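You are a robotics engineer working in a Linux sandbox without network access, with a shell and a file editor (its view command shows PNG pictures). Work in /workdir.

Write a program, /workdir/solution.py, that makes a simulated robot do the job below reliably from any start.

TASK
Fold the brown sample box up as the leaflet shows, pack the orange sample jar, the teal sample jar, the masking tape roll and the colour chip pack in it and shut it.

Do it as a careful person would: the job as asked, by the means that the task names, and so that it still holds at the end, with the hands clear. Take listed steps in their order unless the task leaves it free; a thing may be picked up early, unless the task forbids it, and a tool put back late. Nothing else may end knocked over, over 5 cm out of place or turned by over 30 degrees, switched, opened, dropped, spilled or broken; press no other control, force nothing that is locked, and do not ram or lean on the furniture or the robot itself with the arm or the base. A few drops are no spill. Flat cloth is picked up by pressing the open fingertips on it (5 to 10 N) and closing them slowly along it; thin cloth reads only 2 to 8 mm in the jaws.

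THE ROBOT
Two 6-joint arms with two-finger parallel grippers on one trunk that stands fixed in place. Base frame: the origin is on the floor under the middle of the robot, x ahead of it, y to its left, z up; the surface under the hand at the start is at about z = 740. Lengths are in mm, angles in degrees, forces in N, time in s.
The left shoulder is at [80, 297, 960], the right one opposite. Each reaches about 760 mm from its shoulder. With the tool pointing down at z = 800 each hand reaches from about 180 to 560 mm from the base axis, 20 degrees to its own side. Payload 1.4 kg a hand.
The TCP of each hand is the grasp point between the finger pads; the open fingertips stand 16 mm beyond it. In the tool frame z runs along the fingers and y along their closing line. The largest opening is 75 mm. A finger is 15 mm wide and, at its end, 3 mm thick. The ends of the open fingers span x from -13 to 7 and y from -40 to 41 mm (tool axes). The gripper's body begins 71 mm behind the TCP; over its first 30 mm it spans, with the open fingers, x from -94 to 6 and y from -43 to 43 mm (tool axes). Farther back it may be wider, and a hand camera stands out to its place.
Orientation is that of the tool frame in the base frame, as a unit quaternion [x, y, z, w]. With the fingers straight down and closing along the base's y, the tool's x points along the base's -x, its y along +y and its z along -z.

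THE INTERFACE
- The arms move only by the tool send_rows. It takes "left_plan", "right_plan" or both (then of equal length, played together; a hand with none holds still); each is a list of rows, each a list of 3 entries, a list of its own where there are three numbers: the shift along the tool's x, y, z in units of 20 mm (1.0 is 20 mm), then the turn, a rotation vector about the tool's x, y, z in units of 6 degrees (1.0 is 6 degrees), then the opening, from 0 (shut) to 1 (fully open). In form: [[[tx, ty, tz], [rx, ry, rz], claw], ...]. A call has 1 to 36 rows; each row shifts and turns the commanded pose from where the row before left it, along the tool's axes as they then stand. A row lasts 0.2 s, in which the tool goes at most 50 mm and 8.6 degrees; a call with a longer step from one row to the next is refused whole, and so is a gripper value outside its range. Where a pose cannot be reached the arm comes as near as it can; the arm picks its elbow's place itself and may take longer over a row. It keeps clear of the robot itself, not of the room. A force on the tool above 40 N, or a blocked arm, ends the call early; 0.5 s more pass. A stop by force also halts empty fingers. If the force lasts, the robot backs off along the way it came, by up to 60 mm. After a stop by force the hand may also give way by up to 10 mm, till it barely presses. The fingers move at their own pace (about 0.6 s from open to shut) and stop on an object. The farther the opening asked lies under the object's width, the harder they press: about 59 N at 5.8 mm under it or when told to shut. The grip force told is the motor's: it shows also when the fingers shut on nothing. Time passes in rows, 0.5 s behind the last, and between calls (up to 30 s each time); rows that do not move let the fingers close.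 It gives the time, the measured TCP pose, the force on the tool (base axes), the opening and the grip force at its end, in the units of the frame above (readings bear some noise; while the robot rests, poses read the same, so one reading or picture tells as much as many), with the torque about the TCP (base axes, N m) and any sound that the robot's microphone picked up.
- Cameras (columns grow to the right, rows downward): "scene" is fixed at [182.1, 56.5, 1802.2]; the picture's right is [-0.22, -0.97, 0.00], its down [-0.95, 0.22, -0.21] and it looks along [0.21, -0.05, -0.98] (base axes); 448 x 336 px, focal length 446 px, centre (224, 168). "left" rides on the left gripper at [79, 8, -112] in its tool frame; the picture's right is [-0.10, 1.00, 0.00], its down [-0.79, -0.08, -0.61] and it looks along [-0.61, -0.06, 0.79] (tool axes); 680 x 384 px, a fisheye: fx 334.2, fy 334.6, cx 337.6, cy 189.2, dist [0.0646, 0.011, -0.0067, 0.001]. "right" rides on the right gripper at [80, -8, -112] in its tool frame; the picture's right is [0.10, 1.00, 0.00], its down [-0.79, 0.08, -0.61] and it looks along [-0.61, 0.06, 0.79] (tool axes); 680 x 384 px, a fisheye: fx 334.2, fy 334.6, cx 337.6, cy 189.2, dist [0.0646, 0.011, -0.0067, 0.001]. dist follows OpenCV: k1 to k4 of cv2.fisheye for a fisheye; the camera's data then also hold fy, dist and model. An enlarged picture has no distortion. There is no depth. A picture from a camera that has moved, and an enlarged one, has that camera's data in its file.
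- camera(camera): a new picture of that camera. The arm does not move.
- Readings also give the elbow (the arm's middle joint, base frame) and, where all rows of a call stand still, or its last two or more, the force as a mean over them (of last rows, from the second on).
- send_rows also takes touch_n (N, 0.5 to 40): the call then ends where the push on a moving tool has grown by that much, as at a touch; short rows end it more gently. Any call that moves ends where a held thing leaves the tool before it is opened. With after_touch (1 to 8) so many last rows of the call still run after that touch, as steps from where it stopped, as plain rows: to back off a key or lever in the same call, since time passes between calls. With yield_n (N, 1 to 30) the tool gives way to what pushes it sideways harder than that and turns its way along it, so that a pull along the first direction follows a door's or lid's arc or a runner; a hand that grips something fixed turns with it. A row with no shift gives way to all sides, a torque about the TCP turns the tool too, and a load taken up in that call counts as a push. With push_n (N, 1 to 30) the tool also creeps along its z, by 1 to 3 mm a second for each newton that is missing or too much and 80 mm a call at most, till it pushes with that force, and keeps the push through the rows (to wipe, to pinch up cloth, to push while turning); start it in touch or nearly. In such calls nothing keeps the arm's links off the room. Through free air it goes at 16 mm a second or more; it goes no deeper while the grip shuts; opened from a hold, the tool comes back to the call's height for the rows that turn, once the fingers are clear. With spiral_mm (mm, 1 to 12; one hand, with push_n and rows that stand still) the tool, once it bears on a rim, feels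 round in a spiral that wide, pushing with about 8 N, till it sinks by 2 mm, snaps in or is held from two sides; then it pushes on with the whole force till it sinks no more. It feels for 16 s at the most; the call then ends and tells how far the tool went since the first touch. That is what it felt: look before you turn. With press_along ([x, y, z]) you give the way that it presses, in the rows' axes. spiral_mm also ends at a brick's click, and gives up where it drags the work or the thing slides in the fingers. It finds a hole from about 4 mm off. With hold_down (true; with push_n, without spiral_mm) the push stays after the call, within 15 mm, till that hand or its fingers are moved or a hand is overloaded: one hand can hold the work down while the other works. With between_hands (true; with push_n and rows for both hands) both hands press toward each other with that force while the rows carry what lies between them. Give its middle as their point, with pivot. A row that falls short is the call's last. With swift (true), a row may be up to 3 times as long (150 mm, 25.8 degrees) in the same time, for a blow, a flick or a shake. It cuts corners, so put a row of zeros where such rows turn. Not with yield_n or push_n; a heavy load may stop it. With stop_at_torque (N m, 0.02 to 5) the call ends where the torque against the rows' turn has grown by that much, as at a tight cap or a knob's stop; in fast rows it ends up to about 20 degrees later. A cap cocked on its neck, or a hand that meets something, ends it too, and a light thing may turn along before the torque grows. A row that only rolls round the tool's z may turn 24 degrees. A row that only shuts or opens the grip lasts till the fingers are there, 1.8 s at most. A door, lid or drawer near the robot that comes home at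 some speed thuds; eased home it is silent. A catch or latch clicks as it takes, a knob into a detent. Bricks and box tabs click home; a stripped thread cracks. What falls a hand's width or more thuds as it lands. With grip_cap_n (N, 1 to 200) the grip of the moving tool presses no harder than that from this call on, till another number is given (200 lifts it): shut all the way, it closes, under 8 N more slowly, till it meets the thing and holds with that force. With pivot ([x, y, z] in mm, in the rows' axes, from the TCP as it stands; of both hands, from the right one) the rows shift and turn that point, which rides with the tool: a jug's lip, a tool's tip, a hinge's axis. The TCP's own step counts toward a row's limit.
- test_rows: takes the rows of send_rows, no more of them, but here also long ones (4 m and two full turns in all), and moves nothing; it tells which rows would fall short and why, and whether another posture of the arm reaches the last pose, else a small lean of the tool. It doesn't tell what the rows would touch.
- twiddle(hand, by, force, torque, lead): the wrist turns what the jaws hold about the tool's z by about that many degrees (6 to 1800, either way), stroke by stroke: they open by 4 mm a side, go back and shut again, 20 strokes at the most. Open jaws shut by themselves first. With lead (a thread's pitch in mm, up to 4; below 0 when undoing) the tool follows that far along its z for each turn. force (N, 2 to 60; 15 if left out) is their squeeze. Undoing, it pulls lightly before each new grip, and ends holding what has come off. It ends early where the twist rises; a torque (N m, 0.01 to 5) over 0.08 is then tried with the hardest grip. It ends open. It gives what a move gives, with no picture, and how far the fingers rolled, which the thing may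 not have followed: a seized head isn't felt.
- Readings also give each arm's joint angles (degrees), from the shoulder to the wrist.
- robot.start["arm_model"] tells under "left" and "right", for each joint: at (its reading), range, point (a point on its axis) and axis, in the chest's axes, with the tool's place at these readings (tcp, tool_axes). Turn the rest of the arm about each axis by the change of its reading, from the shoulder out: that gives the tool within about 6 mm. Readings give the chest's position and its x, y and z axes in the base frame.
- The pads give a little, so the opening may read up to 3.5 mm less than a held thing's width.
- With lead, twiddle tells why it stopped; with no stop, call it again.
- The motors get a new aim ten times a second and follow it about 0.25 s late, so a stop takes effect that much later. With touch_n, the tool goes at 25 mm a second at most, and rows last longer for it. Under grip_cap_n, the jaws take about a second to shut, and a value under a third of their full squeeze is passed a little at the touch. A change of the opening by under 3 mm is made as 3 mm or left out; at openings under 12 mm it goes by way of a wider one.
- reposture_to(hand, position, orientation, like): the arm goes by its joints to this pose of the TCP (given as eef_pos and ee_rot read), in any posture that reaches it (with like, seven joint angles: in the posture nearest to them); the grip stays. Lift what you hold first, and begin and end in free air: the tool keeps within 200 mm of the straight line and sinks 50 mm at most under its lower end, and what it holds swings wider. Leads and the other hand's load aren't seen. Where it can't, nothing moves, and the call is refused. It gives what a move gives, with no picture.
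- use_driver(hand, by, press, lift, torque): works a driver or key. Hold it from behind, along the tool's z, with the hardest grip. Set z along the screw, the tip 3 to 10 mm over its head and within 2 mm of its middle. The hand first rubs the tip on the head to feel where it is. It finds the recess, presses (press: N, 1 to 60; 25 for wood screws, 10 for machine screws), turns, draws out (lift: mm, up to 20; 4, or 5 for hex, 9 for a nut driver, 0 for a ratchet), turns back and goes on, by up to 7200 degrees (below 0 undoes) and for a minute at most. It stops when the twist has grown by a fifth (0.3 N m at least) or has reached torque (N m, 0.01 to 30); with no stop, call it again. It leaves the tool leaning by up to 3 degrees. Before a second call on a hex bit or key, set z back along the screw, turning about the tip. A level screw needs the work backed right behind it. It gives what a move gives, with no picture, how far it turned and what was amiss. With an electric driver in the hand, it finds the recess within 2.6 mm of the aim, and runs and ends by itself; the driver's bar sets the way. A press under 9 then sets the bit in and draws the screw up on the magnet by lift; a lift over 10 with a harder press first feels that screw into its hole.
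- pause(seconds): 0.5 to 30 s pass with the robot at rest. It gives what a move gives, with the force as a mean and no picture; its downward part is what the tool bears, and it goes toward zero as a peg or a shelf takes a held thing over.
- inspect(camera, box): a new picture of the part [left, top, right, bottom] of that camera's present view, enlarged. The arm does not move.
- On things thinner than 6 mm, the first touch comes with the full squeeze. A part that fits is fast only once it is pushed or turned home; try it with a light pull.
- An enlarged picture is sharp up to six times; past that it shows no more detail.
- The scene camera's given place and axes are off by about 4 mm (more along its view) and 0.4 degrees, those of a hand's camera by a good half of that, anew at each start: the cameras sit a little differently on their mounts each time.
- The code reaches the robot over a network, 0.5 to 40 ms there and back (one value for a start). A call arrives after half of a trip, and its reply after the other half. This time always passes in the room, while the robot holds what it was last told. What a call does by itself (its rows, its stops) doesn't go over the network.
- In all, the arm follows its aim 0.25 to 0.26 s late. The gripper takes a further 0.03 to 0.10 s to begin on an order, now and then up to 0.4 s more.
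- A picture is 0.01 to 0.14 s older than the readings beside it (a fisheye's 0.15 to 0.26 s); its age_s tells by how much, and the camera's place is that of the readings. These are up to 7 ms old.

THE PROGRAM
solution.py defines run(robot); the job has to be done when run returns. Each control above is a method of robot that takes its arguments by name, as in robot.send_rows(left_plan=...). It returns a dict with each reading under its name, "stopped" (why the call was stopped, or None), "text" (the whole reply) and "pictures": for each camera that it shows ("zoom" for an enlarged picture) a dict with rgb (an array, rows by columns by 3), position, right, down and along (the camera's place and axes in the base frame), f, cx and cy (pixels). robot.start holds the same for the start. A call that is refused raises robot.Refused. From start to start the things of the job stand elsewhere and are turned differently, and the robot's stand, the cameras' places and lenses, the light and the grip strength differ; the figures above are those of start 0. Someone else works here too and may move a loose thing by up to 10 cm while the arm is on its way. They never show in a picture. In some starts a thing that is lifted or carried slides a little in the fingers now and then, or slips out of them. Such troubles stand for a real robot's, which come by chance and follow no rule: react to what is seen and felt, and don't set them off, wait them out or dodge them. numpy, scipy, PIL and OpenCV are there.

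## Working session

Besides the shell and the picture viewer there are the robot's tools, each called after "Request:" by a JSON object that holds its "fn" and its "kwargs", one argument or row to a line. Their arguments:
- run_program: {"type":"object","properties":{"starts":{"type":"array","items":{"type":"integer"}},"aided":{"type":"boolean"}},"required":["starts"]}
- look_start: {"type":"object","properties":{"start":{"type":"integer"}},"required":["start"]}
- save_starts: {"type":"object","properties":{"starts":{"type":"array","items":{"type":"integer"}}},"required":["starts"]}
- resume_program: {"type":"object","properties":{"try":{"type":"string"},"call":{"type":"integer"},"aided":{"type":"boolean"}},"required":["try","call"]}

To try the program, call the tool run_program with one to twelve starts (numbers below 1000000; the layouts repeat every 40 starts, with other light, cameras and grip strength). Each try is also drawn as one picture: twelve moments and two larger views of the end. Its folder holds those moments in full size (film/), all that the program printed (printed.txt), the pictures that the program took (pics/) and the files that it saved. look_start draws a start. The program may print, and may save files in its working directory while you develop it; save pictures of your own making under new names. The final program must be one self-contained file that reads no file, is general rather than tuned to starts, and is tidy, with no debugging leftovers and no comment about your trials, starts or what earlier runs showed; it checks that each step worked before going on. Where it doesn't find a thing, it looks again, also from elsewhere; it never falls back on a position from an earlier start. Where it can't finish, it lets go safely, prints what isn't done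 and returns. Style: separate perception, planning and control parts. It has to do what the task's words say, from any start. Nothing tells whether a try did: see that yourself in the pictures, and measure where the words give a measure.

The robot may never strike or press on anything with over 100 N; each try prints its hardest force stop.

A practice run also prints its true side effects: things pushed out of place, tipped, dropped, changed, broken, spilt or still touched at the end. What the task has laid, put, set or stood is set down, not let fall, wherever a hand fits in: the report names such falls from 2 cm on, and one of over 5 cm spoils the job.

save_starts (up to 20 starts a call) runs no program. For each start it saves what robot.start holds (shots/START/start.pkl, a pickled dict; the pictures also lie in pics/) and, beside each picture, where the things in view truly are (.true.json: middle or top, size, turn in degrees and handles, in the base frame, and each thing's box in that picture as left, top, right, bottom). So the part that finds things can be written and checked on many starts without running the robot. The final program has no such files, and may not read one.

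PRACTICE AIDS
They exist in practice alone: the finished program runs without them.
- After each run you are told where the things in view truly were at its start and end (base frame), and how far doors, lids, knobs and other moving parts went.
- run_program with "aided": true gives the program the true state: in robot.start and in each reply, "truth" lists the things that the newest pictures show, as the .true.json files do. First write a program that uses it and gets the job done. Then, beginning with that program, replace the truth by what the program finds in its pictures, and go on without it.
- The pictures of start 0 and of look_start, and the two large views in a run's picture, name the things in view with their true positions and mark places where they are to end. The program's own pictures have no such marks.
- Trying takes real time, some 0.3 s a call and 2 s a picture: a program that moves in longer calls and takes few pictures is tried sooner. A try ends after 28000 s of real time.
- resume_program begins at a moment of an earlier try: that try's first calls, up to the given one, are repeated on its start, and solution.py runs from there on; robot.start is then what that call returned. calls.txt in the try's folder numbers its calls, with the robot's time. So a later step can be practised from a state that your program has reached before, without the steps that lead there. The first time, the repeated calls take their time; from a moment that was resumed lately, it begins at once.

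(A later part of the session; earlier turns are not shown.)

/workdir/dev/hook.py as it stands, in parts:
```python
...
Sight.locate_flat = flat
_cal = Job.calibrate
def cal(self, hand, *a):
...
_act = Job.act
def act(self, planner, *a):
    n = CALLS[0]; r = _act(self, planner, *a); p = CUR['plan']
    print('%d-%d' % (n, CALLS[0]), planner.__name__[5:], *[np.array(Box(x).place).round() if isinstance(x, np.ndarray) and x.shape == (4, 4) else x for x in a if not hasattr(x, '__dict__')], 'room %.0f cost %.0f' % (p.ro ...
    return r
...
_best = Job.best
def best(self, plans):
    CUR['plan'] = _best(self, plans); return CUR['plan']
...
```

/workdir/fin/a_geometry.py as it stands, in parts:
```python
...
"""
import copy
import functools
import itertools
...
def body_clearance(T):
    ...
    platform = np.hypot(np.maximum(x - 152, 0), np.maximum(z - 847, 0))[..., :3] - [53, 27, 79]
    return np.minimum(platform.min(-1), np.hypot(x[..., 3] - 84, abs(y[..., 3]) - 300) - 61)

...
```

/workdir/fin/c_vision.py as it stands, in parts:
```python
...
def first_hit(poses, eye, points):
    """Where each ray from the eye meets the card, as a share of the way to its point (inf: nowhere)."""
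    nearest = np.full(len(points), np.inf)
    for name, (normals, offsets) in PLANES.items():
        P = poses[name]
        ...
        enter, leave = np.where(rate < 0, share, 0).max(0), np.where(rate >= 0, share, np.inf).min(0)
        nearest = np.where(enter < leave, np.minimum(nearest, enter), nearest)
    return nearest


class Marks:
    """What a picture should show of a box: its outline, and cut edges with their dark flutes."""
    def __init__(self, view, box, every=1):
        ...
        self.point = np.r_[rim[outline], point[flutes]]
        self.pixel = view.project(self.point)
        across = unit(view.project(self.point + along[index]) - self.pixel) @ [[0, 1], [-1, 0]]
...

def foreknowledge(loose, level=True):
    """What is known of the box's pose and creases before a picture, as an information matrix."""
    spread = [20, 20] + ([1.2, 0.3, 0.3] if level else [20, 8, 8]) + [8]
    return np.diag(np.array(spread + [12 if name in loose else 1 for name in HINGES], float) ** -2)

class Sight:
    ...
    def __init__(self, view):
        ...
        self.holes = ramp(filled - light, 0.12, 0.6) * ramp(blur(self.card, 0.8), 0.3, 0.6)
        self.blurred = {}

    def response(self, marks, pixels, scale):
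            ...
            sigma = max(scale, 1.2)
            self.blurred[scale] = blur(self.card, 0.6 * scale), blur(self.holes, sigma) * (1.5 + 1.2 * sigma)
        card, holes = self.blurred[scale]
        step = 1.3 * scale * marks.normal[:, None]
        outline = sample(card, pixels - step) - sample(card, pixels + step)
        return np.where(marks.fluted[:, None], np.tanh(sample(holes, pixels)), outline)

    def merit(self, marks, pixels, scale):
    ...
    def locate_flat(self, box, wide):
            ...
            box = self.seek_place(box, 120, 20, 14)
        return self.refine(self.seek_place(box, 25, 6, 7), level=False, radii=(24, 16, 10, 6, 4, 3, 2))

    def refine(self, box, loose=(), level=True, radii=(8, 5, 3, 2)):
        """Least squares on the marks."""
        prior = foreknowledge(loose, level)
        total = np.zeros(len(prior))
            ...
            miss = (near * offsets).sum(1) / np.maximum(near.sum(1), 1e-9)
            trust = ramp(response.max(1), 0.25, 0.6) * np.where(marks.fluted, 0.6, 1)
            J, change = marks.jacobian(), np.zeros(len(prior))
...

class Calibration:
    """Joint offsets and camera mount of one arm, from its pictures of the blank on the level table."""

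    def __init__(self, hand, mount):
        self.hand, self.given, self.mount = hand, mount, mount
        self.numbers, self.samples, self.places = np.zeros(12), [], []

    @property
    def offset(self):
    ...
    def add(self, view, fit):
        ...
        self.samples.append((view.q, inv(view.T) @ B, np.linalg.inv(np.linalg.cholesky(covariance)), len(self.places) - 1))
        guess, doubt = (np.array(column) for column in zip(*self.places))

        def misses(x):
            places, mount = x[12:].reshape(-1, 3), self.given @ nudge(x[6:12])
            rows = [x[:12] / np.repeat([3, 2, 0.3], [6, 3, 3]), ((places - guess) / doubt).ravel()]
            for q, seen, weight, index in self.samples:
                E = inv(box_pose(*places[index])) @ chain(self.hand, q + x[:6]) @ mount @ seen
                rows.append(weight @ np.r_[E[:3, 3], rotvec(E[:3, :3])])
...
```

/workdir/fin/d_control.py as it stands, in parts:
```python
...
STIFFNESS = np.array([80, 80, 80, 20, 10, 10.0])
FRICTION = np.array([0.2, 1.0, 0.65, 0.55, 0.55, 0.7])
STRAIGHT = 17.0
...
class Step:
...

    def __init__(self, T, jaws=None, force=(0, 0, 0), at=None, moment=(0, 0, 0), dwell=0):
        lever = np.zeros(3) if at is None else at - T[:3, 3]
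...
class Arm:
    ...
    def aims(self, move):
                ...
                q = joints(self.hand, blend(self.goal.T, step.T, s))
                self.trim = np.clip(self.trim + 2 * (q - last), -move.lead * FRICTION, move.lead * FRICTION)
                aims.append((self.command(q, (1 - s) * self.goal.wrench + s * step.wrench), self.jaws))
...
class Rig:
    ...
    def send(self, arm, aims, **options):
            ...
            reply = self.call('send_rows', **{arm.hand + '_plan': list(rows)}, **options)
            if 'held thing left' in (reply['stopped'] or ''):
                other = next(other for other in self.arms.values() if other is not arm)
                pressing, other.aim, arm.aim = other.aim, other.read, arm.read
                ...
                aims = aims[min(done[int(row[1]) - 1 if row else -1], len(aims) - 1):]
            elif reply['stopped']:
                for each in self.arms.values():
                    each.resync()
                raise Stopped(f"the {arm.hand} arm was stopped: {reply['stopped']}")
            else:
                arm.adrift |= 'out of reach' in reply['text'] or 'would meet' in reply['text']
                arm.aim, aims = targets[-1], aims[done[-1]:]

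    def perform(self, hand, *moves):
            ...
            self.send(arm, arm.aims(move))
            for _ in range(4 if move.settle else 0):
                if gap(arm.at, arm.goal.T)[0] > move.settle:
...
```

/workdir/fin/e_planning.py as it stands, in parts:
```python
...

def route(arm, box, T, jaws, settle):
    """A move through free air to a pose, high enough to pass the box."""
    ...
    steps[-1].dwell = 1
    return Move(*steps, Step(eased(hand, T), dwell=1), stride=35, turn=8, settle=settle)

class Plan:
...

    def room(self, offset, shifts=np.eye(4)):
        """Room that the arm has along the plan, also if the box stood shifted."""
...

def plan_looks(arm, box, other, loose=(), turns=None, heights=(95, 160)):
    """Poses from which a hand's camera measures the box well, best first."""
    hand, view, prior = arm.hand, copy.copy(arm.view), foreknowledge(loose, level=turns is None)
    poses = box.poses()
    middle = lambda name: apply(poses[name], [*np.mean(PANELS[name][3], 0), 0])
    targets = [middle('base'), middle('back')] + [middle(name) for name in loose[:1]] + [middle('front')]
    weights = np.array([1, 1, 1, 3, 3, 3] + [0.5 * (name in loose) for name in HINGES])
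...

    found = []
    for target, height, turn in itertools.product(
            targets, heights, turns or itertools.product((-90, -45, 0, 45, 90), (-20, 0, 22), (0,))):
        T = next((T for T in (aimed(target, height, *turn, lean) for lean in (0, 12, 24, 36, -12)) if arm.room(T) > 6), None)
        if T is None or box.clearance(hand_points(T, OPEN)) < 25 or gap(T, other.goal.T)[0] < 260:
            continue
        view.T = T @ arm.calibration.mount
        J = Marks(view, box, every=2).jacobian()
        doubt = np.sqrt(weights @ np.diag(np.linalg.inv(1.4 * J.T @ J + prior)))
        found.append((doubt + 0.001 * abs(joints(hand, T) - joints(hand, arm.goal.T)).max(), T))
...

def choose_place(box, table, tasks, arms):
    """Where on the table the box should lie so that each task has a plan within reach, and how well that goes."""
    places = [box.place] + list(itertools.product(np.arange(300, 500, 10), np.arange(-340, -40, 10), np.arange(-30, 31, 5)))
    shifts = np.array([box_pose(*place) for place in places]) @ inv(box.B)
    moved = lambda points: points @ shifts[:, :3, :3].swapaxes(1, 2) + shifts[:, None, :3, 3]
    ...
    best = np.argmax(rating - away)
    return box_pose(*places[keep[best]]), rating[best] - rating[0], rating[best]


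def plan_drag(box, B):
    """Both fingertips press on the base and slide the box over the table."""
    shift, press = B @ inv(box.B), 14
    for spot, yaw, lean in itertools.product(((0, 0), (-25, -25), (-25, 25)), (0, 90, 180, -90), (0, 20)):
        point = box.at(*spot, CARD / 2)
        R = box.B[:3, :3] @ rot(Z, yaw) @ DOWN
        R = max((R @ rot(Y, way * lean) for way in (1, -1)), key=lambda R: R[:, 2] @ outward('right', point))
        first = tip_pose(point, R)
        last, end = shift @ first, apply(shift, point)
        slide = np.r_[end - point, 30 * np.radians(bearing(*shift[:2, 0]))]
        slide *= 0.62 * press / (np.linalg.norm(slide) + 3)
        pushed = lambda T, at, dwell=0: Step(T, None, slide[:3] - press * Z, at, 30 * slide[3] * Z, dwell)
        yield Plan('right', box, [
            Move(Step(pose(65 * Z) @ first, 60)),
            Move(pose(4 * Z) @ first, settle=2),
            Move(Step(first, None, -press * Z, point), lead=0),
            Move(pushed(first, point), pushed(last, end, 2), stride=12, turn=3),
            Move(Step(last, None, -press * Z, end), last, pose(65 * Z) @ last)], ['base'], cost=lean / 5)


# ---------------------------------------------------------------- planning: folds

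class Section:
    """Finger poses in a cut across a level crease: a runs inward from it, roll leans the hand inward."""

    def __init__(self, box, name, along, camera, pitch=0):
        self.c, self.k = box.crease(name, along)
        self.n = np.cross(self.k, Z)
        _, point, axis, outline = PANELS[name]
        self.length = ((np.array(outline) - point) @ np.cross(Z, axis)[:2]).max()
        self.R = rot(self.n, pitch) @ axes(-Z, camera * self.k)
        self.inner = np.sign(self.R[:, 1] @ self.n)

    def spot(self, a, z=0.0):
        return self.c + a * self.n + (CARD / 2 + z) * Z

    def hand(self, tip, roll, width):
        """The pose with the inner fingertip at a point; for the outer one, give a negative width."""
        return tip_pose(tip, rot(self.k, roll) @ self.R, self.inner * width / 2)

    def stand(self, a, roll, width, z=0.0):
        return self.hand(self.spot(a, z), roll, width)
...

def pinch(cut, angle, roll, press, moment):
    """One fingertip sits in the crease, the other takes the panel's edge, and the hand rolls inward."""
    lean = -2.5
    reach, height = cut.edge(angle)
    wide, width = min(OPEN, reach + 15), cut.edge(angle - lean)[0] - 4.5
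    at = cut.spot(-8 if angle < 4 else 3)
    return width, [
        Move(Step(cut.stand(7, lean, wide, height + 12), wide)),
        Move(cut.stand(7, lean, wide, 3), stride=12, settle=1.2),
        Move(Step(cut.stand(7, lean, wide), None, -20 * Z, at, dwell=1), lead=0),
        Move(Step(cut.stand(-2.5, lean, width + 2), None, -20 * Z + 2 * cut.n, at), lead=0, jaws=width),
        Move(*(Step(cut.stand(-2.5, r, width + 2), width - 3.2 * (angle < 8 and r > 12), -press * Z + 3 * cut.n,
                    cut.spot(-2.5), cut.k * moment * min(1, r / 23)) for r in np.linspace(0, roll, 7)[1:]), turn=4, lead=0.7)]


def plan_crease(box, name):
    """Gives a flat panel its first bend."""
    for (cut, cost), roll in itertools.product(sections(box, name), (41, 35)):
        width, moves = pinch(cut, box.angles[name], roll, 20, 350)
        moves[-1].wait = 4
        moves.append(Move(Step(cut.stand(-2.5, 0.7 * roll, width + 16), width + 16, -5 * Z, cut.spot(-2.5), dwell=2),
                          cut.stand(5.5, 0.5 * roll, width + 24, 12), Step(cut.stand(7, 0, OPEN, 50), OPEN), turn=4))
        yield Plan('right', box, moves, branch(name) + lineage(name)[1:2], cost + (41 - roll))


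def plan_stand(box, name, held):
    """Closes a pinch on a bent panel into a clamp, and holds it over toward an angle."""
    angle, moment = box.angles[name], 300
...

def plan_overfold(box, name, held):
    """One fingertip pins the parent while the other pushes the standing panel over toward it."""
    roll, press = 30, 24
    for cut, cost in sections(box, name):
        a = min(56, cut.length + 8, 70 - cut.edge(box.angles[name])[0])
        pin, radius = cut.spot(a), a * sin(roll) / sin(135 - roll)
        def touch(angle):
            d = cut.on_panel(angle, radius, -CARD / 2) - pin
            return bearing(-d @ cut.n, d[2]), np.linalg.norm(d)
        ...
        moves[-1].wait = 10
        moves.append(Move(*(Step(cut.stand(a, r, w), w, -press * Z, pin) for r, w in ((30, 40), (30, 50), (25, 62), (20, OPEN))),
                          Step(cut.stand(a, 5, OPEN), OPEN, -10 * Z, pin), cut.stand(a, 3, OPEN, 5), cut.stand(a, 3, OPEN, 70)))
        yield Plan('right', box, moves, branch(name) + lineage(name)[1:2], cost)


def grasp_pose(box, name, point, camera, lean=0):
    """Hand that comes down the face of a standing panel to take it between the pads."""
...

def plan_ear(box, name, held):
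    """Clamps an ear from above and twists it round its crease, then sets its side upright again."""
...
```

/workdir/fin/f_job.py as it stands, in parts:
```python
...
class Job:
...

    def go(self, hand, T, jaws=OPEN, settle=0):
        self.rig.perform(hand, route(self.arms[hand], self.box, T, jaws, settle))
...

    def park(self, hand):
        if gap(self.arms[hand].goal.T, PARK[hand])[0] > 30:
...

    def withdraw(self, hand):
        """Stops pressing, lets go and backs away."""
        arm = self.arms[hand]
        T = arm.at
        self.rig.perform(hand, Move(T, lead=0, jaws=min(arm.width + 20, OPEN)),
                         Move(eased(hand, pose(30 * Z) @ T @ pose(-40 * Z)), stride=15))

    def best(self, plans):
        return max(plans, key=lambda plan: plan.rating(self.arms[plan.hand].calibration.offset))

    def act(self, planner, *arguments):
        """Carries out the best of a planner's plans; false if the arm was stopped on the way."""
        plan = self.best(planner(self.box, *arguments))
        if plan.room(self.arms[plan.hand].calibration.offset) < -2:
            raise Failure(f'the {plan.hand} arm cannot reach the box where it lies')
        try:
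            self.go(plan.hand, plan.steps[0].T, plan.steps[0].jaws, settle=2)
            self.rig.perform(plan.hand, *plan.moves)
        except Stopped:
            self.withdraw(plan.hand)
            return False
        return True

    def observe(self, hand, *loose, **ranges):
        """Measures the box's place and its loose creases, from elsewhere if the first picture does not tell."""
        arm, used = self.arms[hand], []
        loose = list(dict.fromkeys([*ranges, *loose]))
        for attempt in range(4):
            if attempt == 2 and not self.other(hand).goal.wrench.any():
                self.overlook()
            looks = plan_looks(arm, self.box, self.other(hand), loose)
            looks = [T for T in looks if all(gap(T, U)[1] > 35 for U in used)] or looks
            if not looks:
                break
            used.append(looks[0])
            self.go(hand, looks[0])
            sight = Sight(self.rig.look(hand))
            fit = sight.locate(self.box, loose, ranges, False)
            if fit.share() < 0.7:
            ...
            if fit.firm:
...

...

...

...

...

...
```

```bash
cd /workdir && cp -r fin fin_064 && python3 - <<'E'
import re
def sub(f,a,b,n=1):
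    s=open(f).read(); assert s.count(a)>=1,(f,a); open(f,'w').write(s.replace(a,b,n))
G,M,V,C,P,J=['/workdir/fin/'+x for x in ('a_geometry.py','b_model.py','c_vision.py','d_control.py','e_planning.py','f_job.py')]
sub(G,'''    return np.minimum(platform.min(-1), np.hypot(x[..., 3] - 84, abs(y[..., 3]) - 300) - 61)''',
'''    column = np.hypot(x - 84, abs(y) - 300)[..., 1::2] - [80, 61]
    return np.minimum(platform.min(-1), column.min(-1))''')
sub(V,'''    """Where each ray from the eye meets the card, as a share of the way to its point (inf: nowhere)."""
    nearest = np.full(len(points), np.inf)
    for name, (normals, offsets) in PLANES.items():''','''    """Where each ray from the eye meets the card, as a share of the way to its point (inf: nowhere), and its normal there."""
    shares = []
    for name, (normals, offsets) in PLANES.items():''')
sub(V,'''        nearest = np.where(enter < leave, np.minimum(nearest, enter), nearest)
    return nearest
''','''        shares.append(np.where(enter < leave, enter, np.inf))
    return np.min(shares, 0), np.array([poses[name][:3, 2] for name in PLANES])[np.argmin(shares, 0)]
''')
s=open(V).read(); a=s.index('class Marks:'); b=s.index('        self.pixel = view.project(self.point)')
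s=s[:a]+'''OUTLINE, SHADE, FLUTES = range(3)


class Marks:
    """What a picture should show of a box: its outline, edges before card of another shade, and dark flutes."""

    def __init__(self, view, box, every=1):
        poses = box.poses()
        panel, point, along, outward, fluted = (column[::every] for column in SAMPLES)
        P = np.array(list(poses.values()))[panel]
        turn = lambda vectors: np.einsum('nij,nj->ni', P[:, :3, :3], vectors)
        point, along, outward, up = turn(point) + P[:, :3, 3], turn(along), turn(outward), P[:, :3, 2]
        sight, distance = unit(view.eye - point), np.linalg.norm(view.eye - point, axis=1)
        facing, above = (sight * outward).sum(1), (sight * up).sum(1)
        face = np.where(facing > 0, -np.sign(above), np.sign(above))[:, None] * up
        rim, away = point + CARD / 2 * face, outward + face
        seen = np.flatnonzero(sample(view.free, view.project(point)) > 0.9)
        probes = np.r_[(rim + 0.4 * away)[seen], (rim + 3 * away)[seen], (point + 0.4 * outward)[seen]]
        share, behind = first_hit(poses, view.eye, probes)
        beside, beyond, edge = (share.reshape(3, -1) - 1) * distance[seen]
        unlike = abs((behind[len(seen):2 * len(seen)] * up[seen]).sum(1)) < 0.8
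        flutes = (fluted & (facing * CARD * view.f[0] / distance > 3))[seen] & (edge > 0)
        kinds = [np.isinf(beside) & np.isinf(beyond),
                 np.isfinite(beside + beyond) & (beside > 6) & (beyond > 6) & unlike & ~flutes, flutes]
        self.kind, index = np.nonzero(kinds)
        index = seen[index]
        self.panel, self.point = panel[index], np.where(self.kind[:, None] == FLUTES, point[index], rim[index])
'''+s[b:]
open(V,'w').write(s)
sub(V,'''def foreknowledge(loose, level=True):
    """What is known of the box's pose and creases before a picture, as an information matrix."""
    spread = [20, 20] + ([1.2, 0.3, 0.3] if level else [20, 8, 8]) + [8]
    return''','''ADRIFT, LEVEL, MEASURED = [20, 20, 20, 8, 8, 8], [20, 20, 1.2, 0.3, 0.3, 8], [2.5, 2.5, 1.5, 0.3, 0.3, 0.7]


def foreknowledge(loose, spread=LEVEL):
    """What is known of the box's pose and creases before a picture, as an information matrix."""
    return''')
sub(V,'''        self.blurred = {}
''','''        self.light, self.blurred = light, {}
''')
sub(V,'''            self.blurred[scale] = blur(self.card, 0.6 * scale), blur(self.holes, sigma) * (1.5 + 1.2 * sigma)
        card, holes = self.blurred[scale]
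        step = 1.3 * scale * marks.normal[:, None]
        outline = sample(card, pixels - step) - sample(card, pixels + step)
        return np.where(marks.fluted[:, None], np.tanh(sample(holes, pixels)), outline)
''','''            self.blurred[scale] = (blur(self.card, 0.6 * scale), blur(self.light, 0.6 * scale),
                                   blur(self.holes, sigma) * (1.5 + 1.2 * sigma))
        card, light, holes = self.blurred[scale]
        step = 1.3 * scale * marks.normal[:, None]
        inner, outer, response = pixels - step, pixels + step, np.zeros(pixels.shape[:2])
        outline, shade, flutes = (marks.kind == kind for kind in (OUTLINE, SHADE, FLUTES))
        response[outline] = sample(card, inner[outline]) - sample(card, outer[outline])
        contrast = abs(sample(light, inner[shade]) - sample(light, outer[shade]))
        response[shade] = contrast / (contrast + 0.12) * ramp(sample(card, pixels[shade]), 0.5, 0.8)
        response[flutes] = np.tanh(sample(holes, pixels[flutes]))
        return response
''')
sub(V,"level=False, radii=(24","spread=ADRIFT, radii=(24")
sub(V,"def refine(self, box, loose=(), level=True,","def refine(self, box, loose=(), spread=LEVEL,")
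sub(V,"foreknowledge(loose, level)","foreknowledge(loose, spread)")
sub(V,"np.where(marks.fluted, 0.6, 1)","np.where(marks.kind == OUTLINE, 1, 0.6)")
sub(V,'''class Calibration:
    """Joint offsets and camera mount of one arm, from its pictures of the blank on the level table."""
''','''class Fingertip:
    """One open fingertip as its hand's camera shows it: dark against the brightest ground seen so far."""

    def __init__(self, side, mount):
        self.middle = np.array([2.8, 39.8 * side, 12.0])
        sight = unit(self.middle - mount[:3, 3])
        up = unit(Z - sight * sight[2])
        across, down = np.meshgrid(np.arange(-18, 18, 0.25), np.arange(15, -19, -0.25))
        self.points = apply(inv(mount), self.middle + across[..., None] * np.cross(up, sight) + down[..., None] * up)
        self.patch = 0

    def add(self, view):
        self.patch = np.maximum(self.patch, sample(blur(view.rgb[..., 0], 0.5), view.project(apply(view.T, self.points))))
        dark = largest_patch(self.patch < np.percentile(self.patch, [8, 60]).mean())
        self.ray = unit(self.points[dark & (np.cumsum(dark.sum(1)) < 800)[:, None]].mean(0))

    def miss(self, mount):
        return np.cross(mount[:3, :3] @ self.ray, self.middle - mount[:3, 3])


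class Calibration:
    """Joint offsets and camera mount of one arm, from its pictures of the blank and of its own fingertips."""
''')
sub(V,'''        self.numbers, self.samples, self.places = np.zeros(12), [], []
''','''        self.numbers, self.samples, self.places = np.zeros(12), [], []
        self.tips = [Fingertip(side, mount) for side in (1, -1)]
''')
sub(V,'''        guess, doubt = (np.array(column) for column in zip(*self.places))
''','''        guess, doubt = (np.array(column) for column in zip(*self.places))
        for tip in self.tips:
            tip.add(view)
''')
sub(V,'''            for q, seen, weight, index in self.samples:
''','''            rows += [tip.miss(mount) / 0.25 for tip in self.tips if len(self.samples) > 2]
            for q, seen, weight, index in self.samples:
''')
# control
sub(C,"FRICTION = np.array([0.2, 1.0, 0.65, 0.55, 0.55, 0.7])","FRICTION = np.array([0.18, 1.1, 0.6, 0.55, 0.6, 0.6])")
sub(C,"self.trim + 2 * (q - last)","self.trim + 3 * (q - last)")
sub(C,'''            if 'held thing left' in (reply['stopped'] or ''):
                other =''','''            stopped = reply['stopped'] or ('would meet' in reply['text'] and 'it would have met the robot') or ''
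            for each in self.arms.values():
                each.adrift |= bool(reply['stopped']) or each is arm and 'out of reach' in reply['text']
            if 'held thing left' in stopped:
                other =''')
sub(C,'''            elif reply['stopped']:
                for each in self.arms.values():
                    each.resync()
                raise Stopped(f"the {arm.hand} arm was stopped: {reply['stopped']}")
            else:
                arm.adrift |= 'out of reach' in reply['text'] or 'would meet' in reply['text']
''','''            elif stopped:
                for each in self.arms.values() if reply['stopped'] else [arm]:
                    each.resync()
                raise Stopped(f'the {arm.hand} arm was stopped: {stopped}')
            else:
''')
sub(C,"range(4 if move.settle else 0)","range(3 if move.settle else 0)")
sub(C,'''    def __init__(self, T, jaws=None, force=(0, 0, 0), at=None, moment=(0, 0, 0), dwell=0):''','''    def __init__(self, T, jaws=None, force=(0, 0, 0), at=None, moment=(0, 0, 0), dwell=0):''')
# planning
sub(P,'''    def room(self, offset, shifts=np.eye(4)):''','''    def shift(self, D):
        for step in self.steps:
            step.T = D @ step.T

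    def room(self, offset, shifts=np.eye(4)):''')
sub(P,"def plan_looks(arm, box, other, loose=(), turns=None, heights=(95, 160)):","def plan_looks(arm, box, other, loose=(), turns=None, heights=(100, 160)):")
sub(P,"foreknowledge(loose, level=turns is None)","foreknowledge(loose, ADRIFT if turns else LEVEL)")
sub(P,"targets = [middle('base'), middle('back')] + [middle(name) for name in loose[:1]] + [middle('front')]","targets = [middle(name) for name in ('base', 'back', loose[0] if loose else 'front')]")
s=open(P).read(); a=s.index("    found = []\n    for target, height, turn"); b=s.index("        view.T = T @ arm.calibration.mount")
s=s[:a]+'''    found = []
    for target, turn in itertools.product(targets, turns or itertools.product((-90, -45, 0, 45, 90), (-20, 0, 22), (0,))):
        tries = (aimed(target, height, *turn, lean) for height in heights for lean in (0, 12, 24, 36, -12))
        T = next((T for T in tries if arm.room(T) > 6 and box.clearance(hand_points(T, OPEN)) > 25), None)
        if T is None or gap(T, other.goal.T)[0] < 260:
            continue
'''+s[b:]
open(P,'w').write(s)
sub(P,"J = Marks(view, box, every=2).jacobian()","J = Marks(view, box, every=3).jacobian()")
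sub(P,"1.4 * J.T @ J","2 * J.T @ J")
s=open(P).read(); a=s.index("def choose_place"); b=s.index("    shifts = np.array([box_pose")
s=s[:a]+'''def choose_place(box, table, tasks, arms, turnable):
    """Where on the table the box should lie so that each task has a plan within reach, and how much that gains."""
    turns = np.arange(-30, 31, 5) if turnable else box.place[2:]
    places = [box.place] + list(itertools.product(np.arange(300, 500, 10), np.arange(-340, -40, 10), turns))
'''+s[b:]
a=s.index("def plan_drag"); b=s.index("# ---------------------------------------------------------------- planning: folds")
s=s[:a]+'''def plan_drag(box, B):
    """Both fingertips press on the base and slide the box over the table; that cannot turn it."""
    shift, press = B[:3, 3] - box.B[:3, 3], 14
    slide = 0.62 * press * shift / (np.linalg.norm(shift) + 3)
    for spot, yaw, lean in itertools.product(((0, 0), (-25, -25), (-25, 25)), (0, 90, 180, -90), (0, 20)):
        point = box.at(*spot, CARD / 2)
        R = box.B[:3, :3] @ rot(Z, yaw) @ DOWN
        R = max((R @ rot(Y, way * lean) for way in (1, -1)), key=lambda R: R[:, 2] @ outward('right', point))
        first, last = tip_pose(point, R), tip_pose(point + shift, R)
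        pushed = lambda T, force, dwell=0: Step(T, None, force - press * Z, apply(T, TIP * Z), dwell=dwell)
        yield Plan('right', box, [
            Move(Step(pose(65 * Z) @ first, 60)),
            Move(pose(4 * Z) @ first, settle=2),
            Move(pushed(first, 0), lead=0),
            Move(pushed(first, slide), pushed(last, slide, 2), stride=12),
            Move(pushed(last, 0), last, pose(65 * Z) @ last)], ['base'], cost=lean / 5)


def grasp_pose(box, name, point, camera, lean=0):
    """Hand that comes down the face of a standing panel to take it between the pads."""
    P = box.poses()[name]
    normal = P[:3, 2]
    return tip_pose(apply(P, [*point, 0]), axes(-Z + normal * normal[2], camera * np.cross(Z, normal)) @ rot(Y, lean))


def plan_carry(box, B):
    """Takes a standing side between the pads and slides and turns the box by it."""
    for (side, su), v, camera, lean in itertools.product((('near', -1), ('far', 1)), (0, -30), (1, -1), (0, 15, -15)):
        if box.angles[side] > 60:
            T = grasp_pose(box, side, (su * 124, v), camera, lean)
            way = [blend(box.B, B, s) @ inv(box.B) @ T for s in (0.25, 0.5, 0.75, 1)]
            yield Plan('right', box, [
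                Move(Step(T @ pose(-45 * Z), 36)), Move(T, settle=2, jaws=0),
                Move(*way, stride=12, turn=3, settle=2, jaws=36), Move(way[-1] @ pose(-45 * Z))],
                branch(side), abs(lean) / 5 + abs(v) / 30)


'''+s[b:]
a=s.index("def grasp_pose",s.index("def plan_overfold")); b=s.index("def plan_ear")
s=s[:a]+s[b:]
a=s.index("def pinch"); b=s.index("def plan_stand")
s=s[:a]+'''def pinch(cut, angle, roll, press, moment):
    """One fingertip sits in the crease, the other takes the panel's edge, and the hand rolls inward."""
    lean, flat = -2.8, angle < 8
    reach, height = cut.edge(angle)
    wide, width = min(OPEN, reach + 15), cut.edge(angle - lean)[0] - 4.5
    at = cut.spot(-10 if angle < 4 else 3)
    jaws = lambda r: width - 3.2 * flat * (int(r > 5) + int(r > 22))
    return width, [
        Move(Step(cut.stand(9, lean, wide, height + 22), wide)),
        Move(cut.stand(9, lean, wide, 3), stride=12, settle=1.5),
        Move(Step(cut.stand(9, lean, wide), None, -18 * Z, at, dwell=1), lead=0),
        Move(Step(cut.stand(-1, lean, width + 2), None, -18 * Z + 2 * cut.n, at), lead=0, jaws=width),
        Move(*(Step(cut.stand(-2.5, r, width + 2), jaws(r), -press * Z + 3 * cut.n, cut.spot(-2.5), cut.k * moment * min(1, r / 23))
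               for r in np.linspace(0, roll, 7)[1:]), turn=4, lead=0.7)]


def plan_crease(box, name):
    """Gives a flat panel its first bend."""
    for (cut, cost), roll in itertools.product(sections(box, name), (41, 35)):
        width, moves = pinch(cut, box.angles[name], roll, 18, 350)
        moves[-1].wait = 4
        moves.append(Move(Step(cut.stand(-2.5, 0.7 * roll, width + 16), width + 16, -5 * Z, cut.spot(-2.5), dwell=2),
                          cut.stand(5.5, 0.5 * roll, width + 24, 12), Step(cut.stand(7, 0, OPEN, 50), OPEN), turn=4))
        yield Plan('right', box, moves, branch(name) + lineage(name)[1:2], cost + (41 - roll))


'''+s[b:]
open(P,'w').write(s)
sub(P,'''    roll, press = 30, 24
    for cut, cost in sections(box, name):
        a = min(56, cut.length + 8, 70 - cut.edge(box.angles[name])[0])''','''    press = 24
    for (cut, cost), roll in itertools.product(sections(box, name), (41, 36, 30)):
        a = min(58, cut.length + 8, 70 - cut.edge(box.angles[name])[0])''')
sub(P,"d = cut.on_panel(angle, radius, -CARD / 2) - pin","d = cut.on_panel(angle, radius, 1) - pin")
sub(P,"for r, w in ((30, 40), (30, 50), (25, 62), (20, OPEN))),","for r, w in ((roll, last + 4), (30, 52), (25, 62), (20, OPEN))),")
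sub(P,'''cut.stand(a, 3, OPEN, 70)))
        yield Plan('right', box, moves, branch(name) + lineage(name)[1:2], cost)''','''cut.stand(a, 3, OPEN, 70)))
        yield Plan('right', box, moves, branch(name) + lineage(name)[1:2], cost + (41 - roll) / 2)''')
E
grep -n "def forecast_walls" -A 22 fin/e_planning.py | head -3
```

```text
377:def forecast_walls(box):
378-    up = box.changed(near=89, far=89)
379-    return [plan_crease(box, 'near'), plan_crease(box, 'far'), plan_stand(box.changed(far=18), 'far', 148),
```

```bash
cd /workdir && python3 - <<'E'
J='/workdir/fin/f_job.py'
s=open(J).read()
def cut(a,b,new):
    global s
    i=s.index(a); j=s.index(b,i); s=s[:i]+new+s[j:]
cut("    def go(self","    def park",'''    def go(self, hand, T, jaws=OPEN):
        """Takes a hand through free air to a pose; false if it was stopped on the way."""
        self.rig.anchor(hand)
        try:
            self.rig.perform(hand, route(self.arms[hand], self.box, T, jaws))
        except Stopped:
            self.withdraw(hand)
            return False
        self.rig.anchor(hand)
        return True

''')
cut("    def withdraw","    def best",'''    def withdraw(self, hand):
        """Stops pressing, lets go and backs away."""
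        arm = self.arms[hand]
        for _ in range(3):
            T = arm.at
            with contextlib.suppress(Stopped):
                return self.rig.perform(hand, Move(T, lead=0, jaws=min(arm.width + 20, OPEN)),
                                        Move(eased(hand, pose(30 * Z) @ T @ pose(-40 * Z)), stride=15))
        raise Failure(f'the {hand} hand is caught')

''')
cut("    def act(self","    def overlook",'''    def act(self, planner, *arguments):
        """Carries out the best of a planner's plans, after a last look from where it begins; false if that failed."""
        for _ in range(3):
            plan = self.best(planner(self.box, *arguments))
            hand, arm = plan.hand, self.arms[plan.hand]
            if plan.room(arm.calibration.offset) < -2:
                raise Failure(f'the {hand} arm cannot reach the box where it lies')
            if self.go(hand, plan.steps[0].T, plan.steps[0].jaws):
                fit = Sight(self.rig.look(hand)).refine(self.box, spread=MEASURED, radii=(12, 8, 5, 3, 2))
                if len(fit.found) < 20:
                    return self.carry_out(plan)
                if fit.share() > 0.4:
                    plan.shift(fit.box.B @ inv(self.box.B))
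                    return self.carry_out(plan)
            self.observe(hand)
        return False

    def carry_out(self, plan):
        try:
            self.rig.perform(plan.hand, *plan.moves)
        except Stopped:
            self.withdraw(plan.hand)
            return False
        return True

    def observe(self, hand, *loose, **ranges):
        """Measures the box's place and its loose creases, from elsewhere if the first picture does not tell."""
        arm, used, placed = self.arms[hand], [], 0
        loose = list(dict.fromkeys([*ranges, *loose]))
        for attempt in range(5):
            if attempt == 2 and not placed and not self.other(hand).goal.wrench.any():
                self.overlook()
            looks = plan_looks(arm, self.box, self.other(hand), loose)
            looks = [T for T in looks if all(gap(T, U)[1] > 35 for U in used)] or looks
            if not looks:
                break
            used.append(looks[0])
            self.go(hand, looks[0])
            sight = Sight(self.rig.look(hand))
            fit = sight.locate(self.box, loose, ranges, False)
            if fit.share() < 0.6:
                fit = max(fit, sight.locate(self.box, loose, ranges, True), key=lambda fit: fit.found.sum())
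            if fit.firm:
                angles = {name: fit.box.angles[name] for name in loose if fit.spread(name) < 3 and fit.share(name) > 0.3}
                self.box, placed = self.box.changed(box_pose(*fit.box.place), **angles), placed + 1
                if placed == 3 or all(name in angles for name in ranges):
                    return
        if not placed:
            raise Failure('the box could not be made out')

''')
s=s.replace("heights=(95, 130) if known > 1 else (160,))[:1]:","heights=(100, 130) if known > 1 else (160,))[:1]:")
cut("    def make_room","    # ------------------------------------------------------------ the steps",'''    def make_room(self, forecast):
        """Moves the box to where the arms can do all that a forecast lists."""
        turnable = max(self.box.angles['near'], self.box.angles['far']) > 60
        for _ in range(3):
            B, gain = choose_place(self.box, self.table, [list(plans) for plans in forecast(self.box)], self.arms, turnable)
            if gain < 3:
                return
            if self.act(plan_carry if turnable else plan_drag, B):
                self.box = self.box.changed(B)
            self.observe('right', 'near', 'far')

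''')
s=s.replace("        self.make_room(forecast_walls)\n        self.calibrate","        self.make_room(forecast_walls)\n        self.calibrate")
cut("    def stand(self","    def fold_ears",'''    def stand(self, name, least, held):
        """Folds a panel that lies on the table until it rests at an angle."""
        for _ in range(9):
            angle = self.box.angles[name]
            if angle >= least:
                return
            if angle < 12:
                self.act(plan_crease, name)
                expected = 18
            elif angle < 45 or held < 135:
                self.act(plan_stand, name, held)
                expected = rest_angle(held) - 5
            else:
                self.act(plan_overfold, name, held)
                expected, held, least = rest_angle(held), held + 6, least - 1.5
            self.box = self.box.changed(**{name: expected})
            self.observe('right', *branch(name), **{name: (-4, 112)})
        if self.box.angles[name] < least:
            raise Failure(f'the {name} panel would not stay up')

    def fold_sides(self):
        self.stand('far', 86, 148)
        self.make_room(forecast_walls)
        self.stand('near', 86, 148)

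''')
open(J,'w').write(s)
def sub(f,a,b,n=1):
    s=open(f).read(); assert s.count(a)>=1,(f,a); open(f,'w').write(s.replace(a,b,n))
P='/workdir/fin/e_planning.py'
sub('/workdir/fin/a_geometry.py','import copy\n','import contextlib\nimport copy\n')
sub(P,"def route(arm, box, T, jaws, settle):","def route(arm, box, T, jaws):")
sub(P,"stride=35, turn=8, settle=settle)","stride=35, turn=8)")
sub(P,", rating[best] - rating[0], rating[best]",", rating[best] - rating[0]")
sub(P,'''    return [plan_crease(box, 'near'), plan_crease(box, 'far'), plan_stand(box.changed(far=18), 'far', 148),
            plan_overfold(up.changed(near=78), 'near', 148), plan_crease(up, 'inner'), plan_raise_front(up),
            *(plan_ear(up, ear, 146) for ear in EARS)]''','''    if box.angles['far'] < 60:
        return [plan_crease(box, 'near'), plan_crease(box, 'far'), plan_stand(box.changed(far=18), 'far', 148)]
    return [plan_crease(box, 'near'), plan_overfold(up.changed(near=78), 'near', 148), plan_crease(up, 'inner'),
            plan_raise_front(up), *(plan_ear(up, ear, 146) for ear in EARS)]''')
H='/workdir/dev/hook.py'
sub(H,"_cal = Job.calibrate",'''_refine = Sight.refine
def refine(self, box, loose=(), spread=LEVEL, **k):
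    fit = _refine(self, box, loose, spread, **k)
    if spread is MEASURED:
        remember('align', (box,), fit); E = inv(box.B) @ fit.box.B
        CUR['align'] = 'al %.2f/%d %s' % (fit.share(), len(fit.found), np.r_[E[:3, 3], rotvec(E[:3, :3])[2]])
        if fit.share() <= 0.4: print(CALLS[0], CUR['align'])
    return fit
Sight.refine = refine
_cal = Job.calibrate''')
sub(H,"'' if r else 'STOPPED')","CUR.get('align'), '' if r else 'STOPPED')")
E
python3 - <<'E'
exec(open('/workdir/tools/f.py').read())
# re-run the logged fits with the new marks
for st in (8,2,4):
  F=fits('064',st); seen=set(); t=time.time(); bad=0
  for f in F:
    if f['kind']!='locate' or f['n'] in seen or not f['args'][2]: continue
    seen.add(f['n']); box,loose,ranges,wide=f['args']
    fit=Sight(f['view']).locate(box,loose,ranges,False); tr=f['truth'][1]
    o=' '.join('%s %.0f/%.0f(%.1f,%.2f)'%(n,fit.box.angles[n],tr[n],fit.spread(n),fit.share(n)) for n in loose if n in ranges or abs(fit.box.angles[n]-tr[n])>3)
    if st==8: print(st,f['n'],'%.2f'%fit.share(),'was %.2f'%f['fit'].share(),o)
    else: bad+=abs(fit.box.angles[loose[0]]-tr[loose[0]])>2
  print(st,len(seen),bad,time.time()-t)
E
```

```text
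8 110 0.90 was 0.88 far 6/6(0.8,0.96)
8 129 0.89 was 0.84 far 24/25(1.1,0.96)
8 152 0.93 was 0.83 far 87/87(0.5,0.92)
8 169 0.92 was 0.81 near 1/0(0.9,0.93)
8 185 0.91 was 0.73 near 5/5(0.7,0.96) near front ear 4/1(3.0,0.50)
8 202 0.90 was 0.70 near 23/24(0.5,0.90) near front ear 4/1(1.8,0.57)
8 221 0.78 was 0.70 near 67/70(0.3,0.76)
8 237 0.63 was 0.61 near 83/84(0.3,0.60) near front ear 5/-3(0.5,0.23)
8 253 0.79 was 0.66 near 87/88(0.5,0.77)
8 268 0.80 was 0.67 inner 17/18(1.6,0.66)
8 285 0.85 was 0.75 near front ear 86/86(0.5,0.33)
8 287 0.75 was 0.66 near front ear 86/86(0.6,0.52)
8 291 0.77 was 0.71 near front ear 85/86(0.5,0.54)
8 305 0.84 was 0.74 far front ear 86/87(0.4,0.87)
8 307 0.76 was 0.68 far front ear 94/87(0.5,0.52)
8 311 0.92 was 0.78 far front ear 88/87(0.7,0.90)
8 313 0.87 was 0.65 far front ear 80/87(2.2,0.29)
8 17 0 2.2780723571777344
2 9 1 1.144073247909546
4 9 0 1.2021548748016357
```

```bash
cd /workdir && sed -i 's/for p,fl in zip(m.pixel,m.fluted): cv2.circle(im,tuple(((p\*2+0.5)\*8).astype(int)),10,(255,0,255) if fl else (0,255,0)/for p,fl in zip(m.pixel,m.kind): cv2.circle(im,tuple(((p*2+0.5)*8).astype(int)),10,[(0,255,0),(255,255,0),(255,0,255)][fl]/' tools/v.py && python3 - <<'E'
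exec(open('/workdir/tools/f.py').read())
ims=[]
for n in (237,285):
    f=[f for f in fits('064',8) if f['n']==n][0]; box,loose,ranges,wide=f['args']
    fit=Sight(f['view']).locate(box,loose,ranges,False)
    ims.append(overlay(f['view'],fit.box)[:480,100:1300])
grid(ims,1,'/tmp/a.png')
E
```

```text
(no output)
```

View /tmp/a.png

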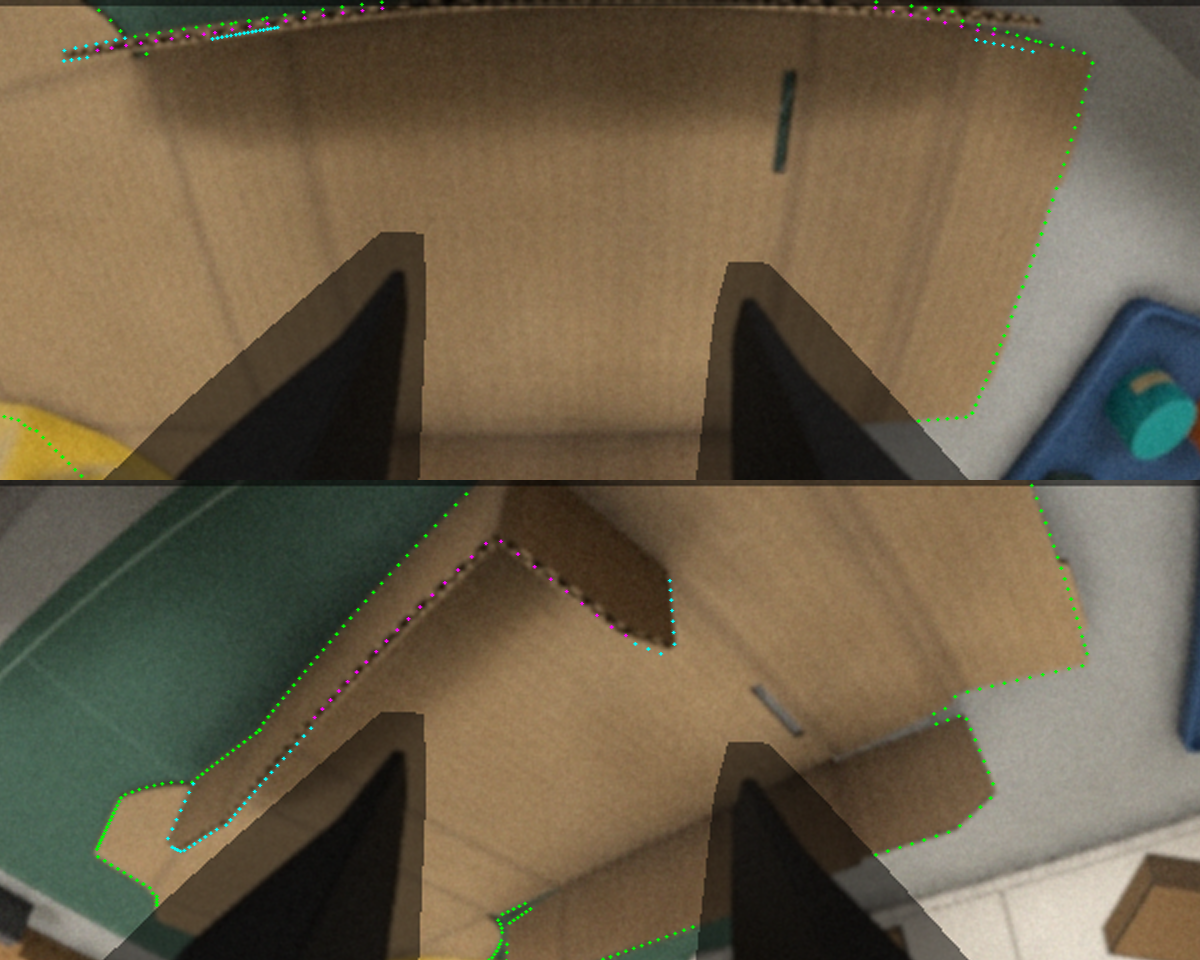

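```bash
cd /workdir && python3 tools/layouts.py | cut -c1-100 | head -42; ./m.sh "STOP='none'"
```

```text
0 box [478.0, -85.0] 25 tray ([482.0, 263.0], -90.0) edge 197 min item y 223.0 4
1 box [389.0, -294.0] 19 tray None edge 197 min item y -14.0 4
2 box [454.0, -108.0] -6 tray ([473.0, 209.0], -94.0) edge 297 min item y 167.0 4
3 box [326.0, -279.0] -3 tray ([335.0, 110.0], -92.0) edge None min item y 68.0 4
4 box [468.0, -188.0] -4 tray ([419.0, 177.0], -95.0) edge 247 min item y 134.0 4
5 box [521.0, -169.0] -13 tray None edge 347 min item y 156.0 4
6 box [419.0, -106.0] 6 tray ([376.0, 213.0], -76.0) edge None min item y 164.0 4
7 box [455.0, -166.0] 18 tray None edge 297 min item y 165.0 4
8 box [350.0, -208.0] 26 tray ([370.0, 141.0], -79.0) edge 197 min item y 94.0 4
9 box [432.0, -161.0] 20 tray None edge 297 min item y 148.0 4
10 box [484.0, -261.0] 19 tray ([535.0, 49.0], -96.0) edge None min item y 5.0 4
11 box [372.0, -251.0] 3 tray ([402.0, 78.0], -86.0) edge 197 min item y 36.0 4
12 box [488.0, -213.0] 5 tray None edge 347 min item y 117.0 4
13 box [294.0, -129.0] 7 tray ([360.0, 178.0], -86.0) edge None min item y 136.0 4
14 box [449.0, -163.0] 21 tray None edge 247 min item y 114.0 4
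15 box [446.0, -169.0] -7 tray None edge 297 min item y 66.0 4
16 box [423.0, -177.0] 13 tray ([430.0, 182.0], -100.0) edge 197 min item y 136.0 4
17 box [404.0, -114.0] 9 tray ([355.0, 193.0], -87.0) edge 147 min item y 152.0 4
18 box [348.0, -145.0] 29 tray ([400.0, 170.0], -87.0) edge None min item y 130.0 4
19 box [432.0, -148.0] -1 tray None edge 197 min item y 135.0 4
20 box [290.0, -302.0] 21 tray None edge 147 min item y -24.0 4
21 box [396.0, -242.0] -23 tray None edge 197 min item y 55.0 4
22 box [435.0, -171.0] -14 tray None edge 247 min item y 132.0 4
23 box [381.0, -243.0] 16 tray None edge 197 min item y 33.0 4
24 box [518.0, -185.0] -3 tray ([478.0, 132.0], -84.0) edge 297 min item y 89.0 4
25 box [427.0, -257.0] 3 tray ([383.0, 85.0], -85.0) edge 197 min item y 43.0 4
26 box [404.0, -240.0] -8 tray None edge 247 min item y 17.0 4
27 box [437.0, -205.0] 7 tray ([418.0, 120.0], -68.0) edge 247 min item y 67.0 4
28 box [358.0, -108.0] 5 tray ([419.0, 188.0], -103.0) edge 147 min item y 140.0 4
29 box [472.0, -229.0] 15 tray ([496.0, 88.0], -102.0) edge 297 min item y 40.0 4
30 box [528.0, -240.0] -23 tray None edge 297 min item y 18.0 4
31 box [369.0, -204.0] 16 tray ([417.0, 111.0], -88.0) edge None min item y 71.0 4
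32 box [399.0, -224.0] 6 tray None edge 197 min item y 40.0 4
33 box [386.0, -114.0] 13 tray None edge 197 min item y 173.0 4
34 box [512.0, -189.0] -7 tray None edge 297 min item y 83.0 4
35 box [460.0, -199.0] 0 tray None edge 247 min item y 51.0 4
36 box [465.0, -118.0] 6 tray None edge 297 min item y 141.0 4
37 box [344.0, -171.0] 34 tray ([404.0, 142.0], -86.0) edge None min item y 101.0 4
38 box [419.0, -127.0] -9 tray ([425.0, 218.0], -79.0) edge 247 min item y 172.0 4
39 box [379.0, -160.0] 3 tray ([461.0, 186.0], -104.0) edge 247 min item y 137.0 4
dict_keys(['brown sample box', 'orange sample jar', 'brown sample box inside', 'teal sample jar', 'm
{'name': 'picking tray', 'centre': [461.0, 186.0, 747.0], 'size': [170.0, 200.0, 14.0], 'yaw': -104.
```

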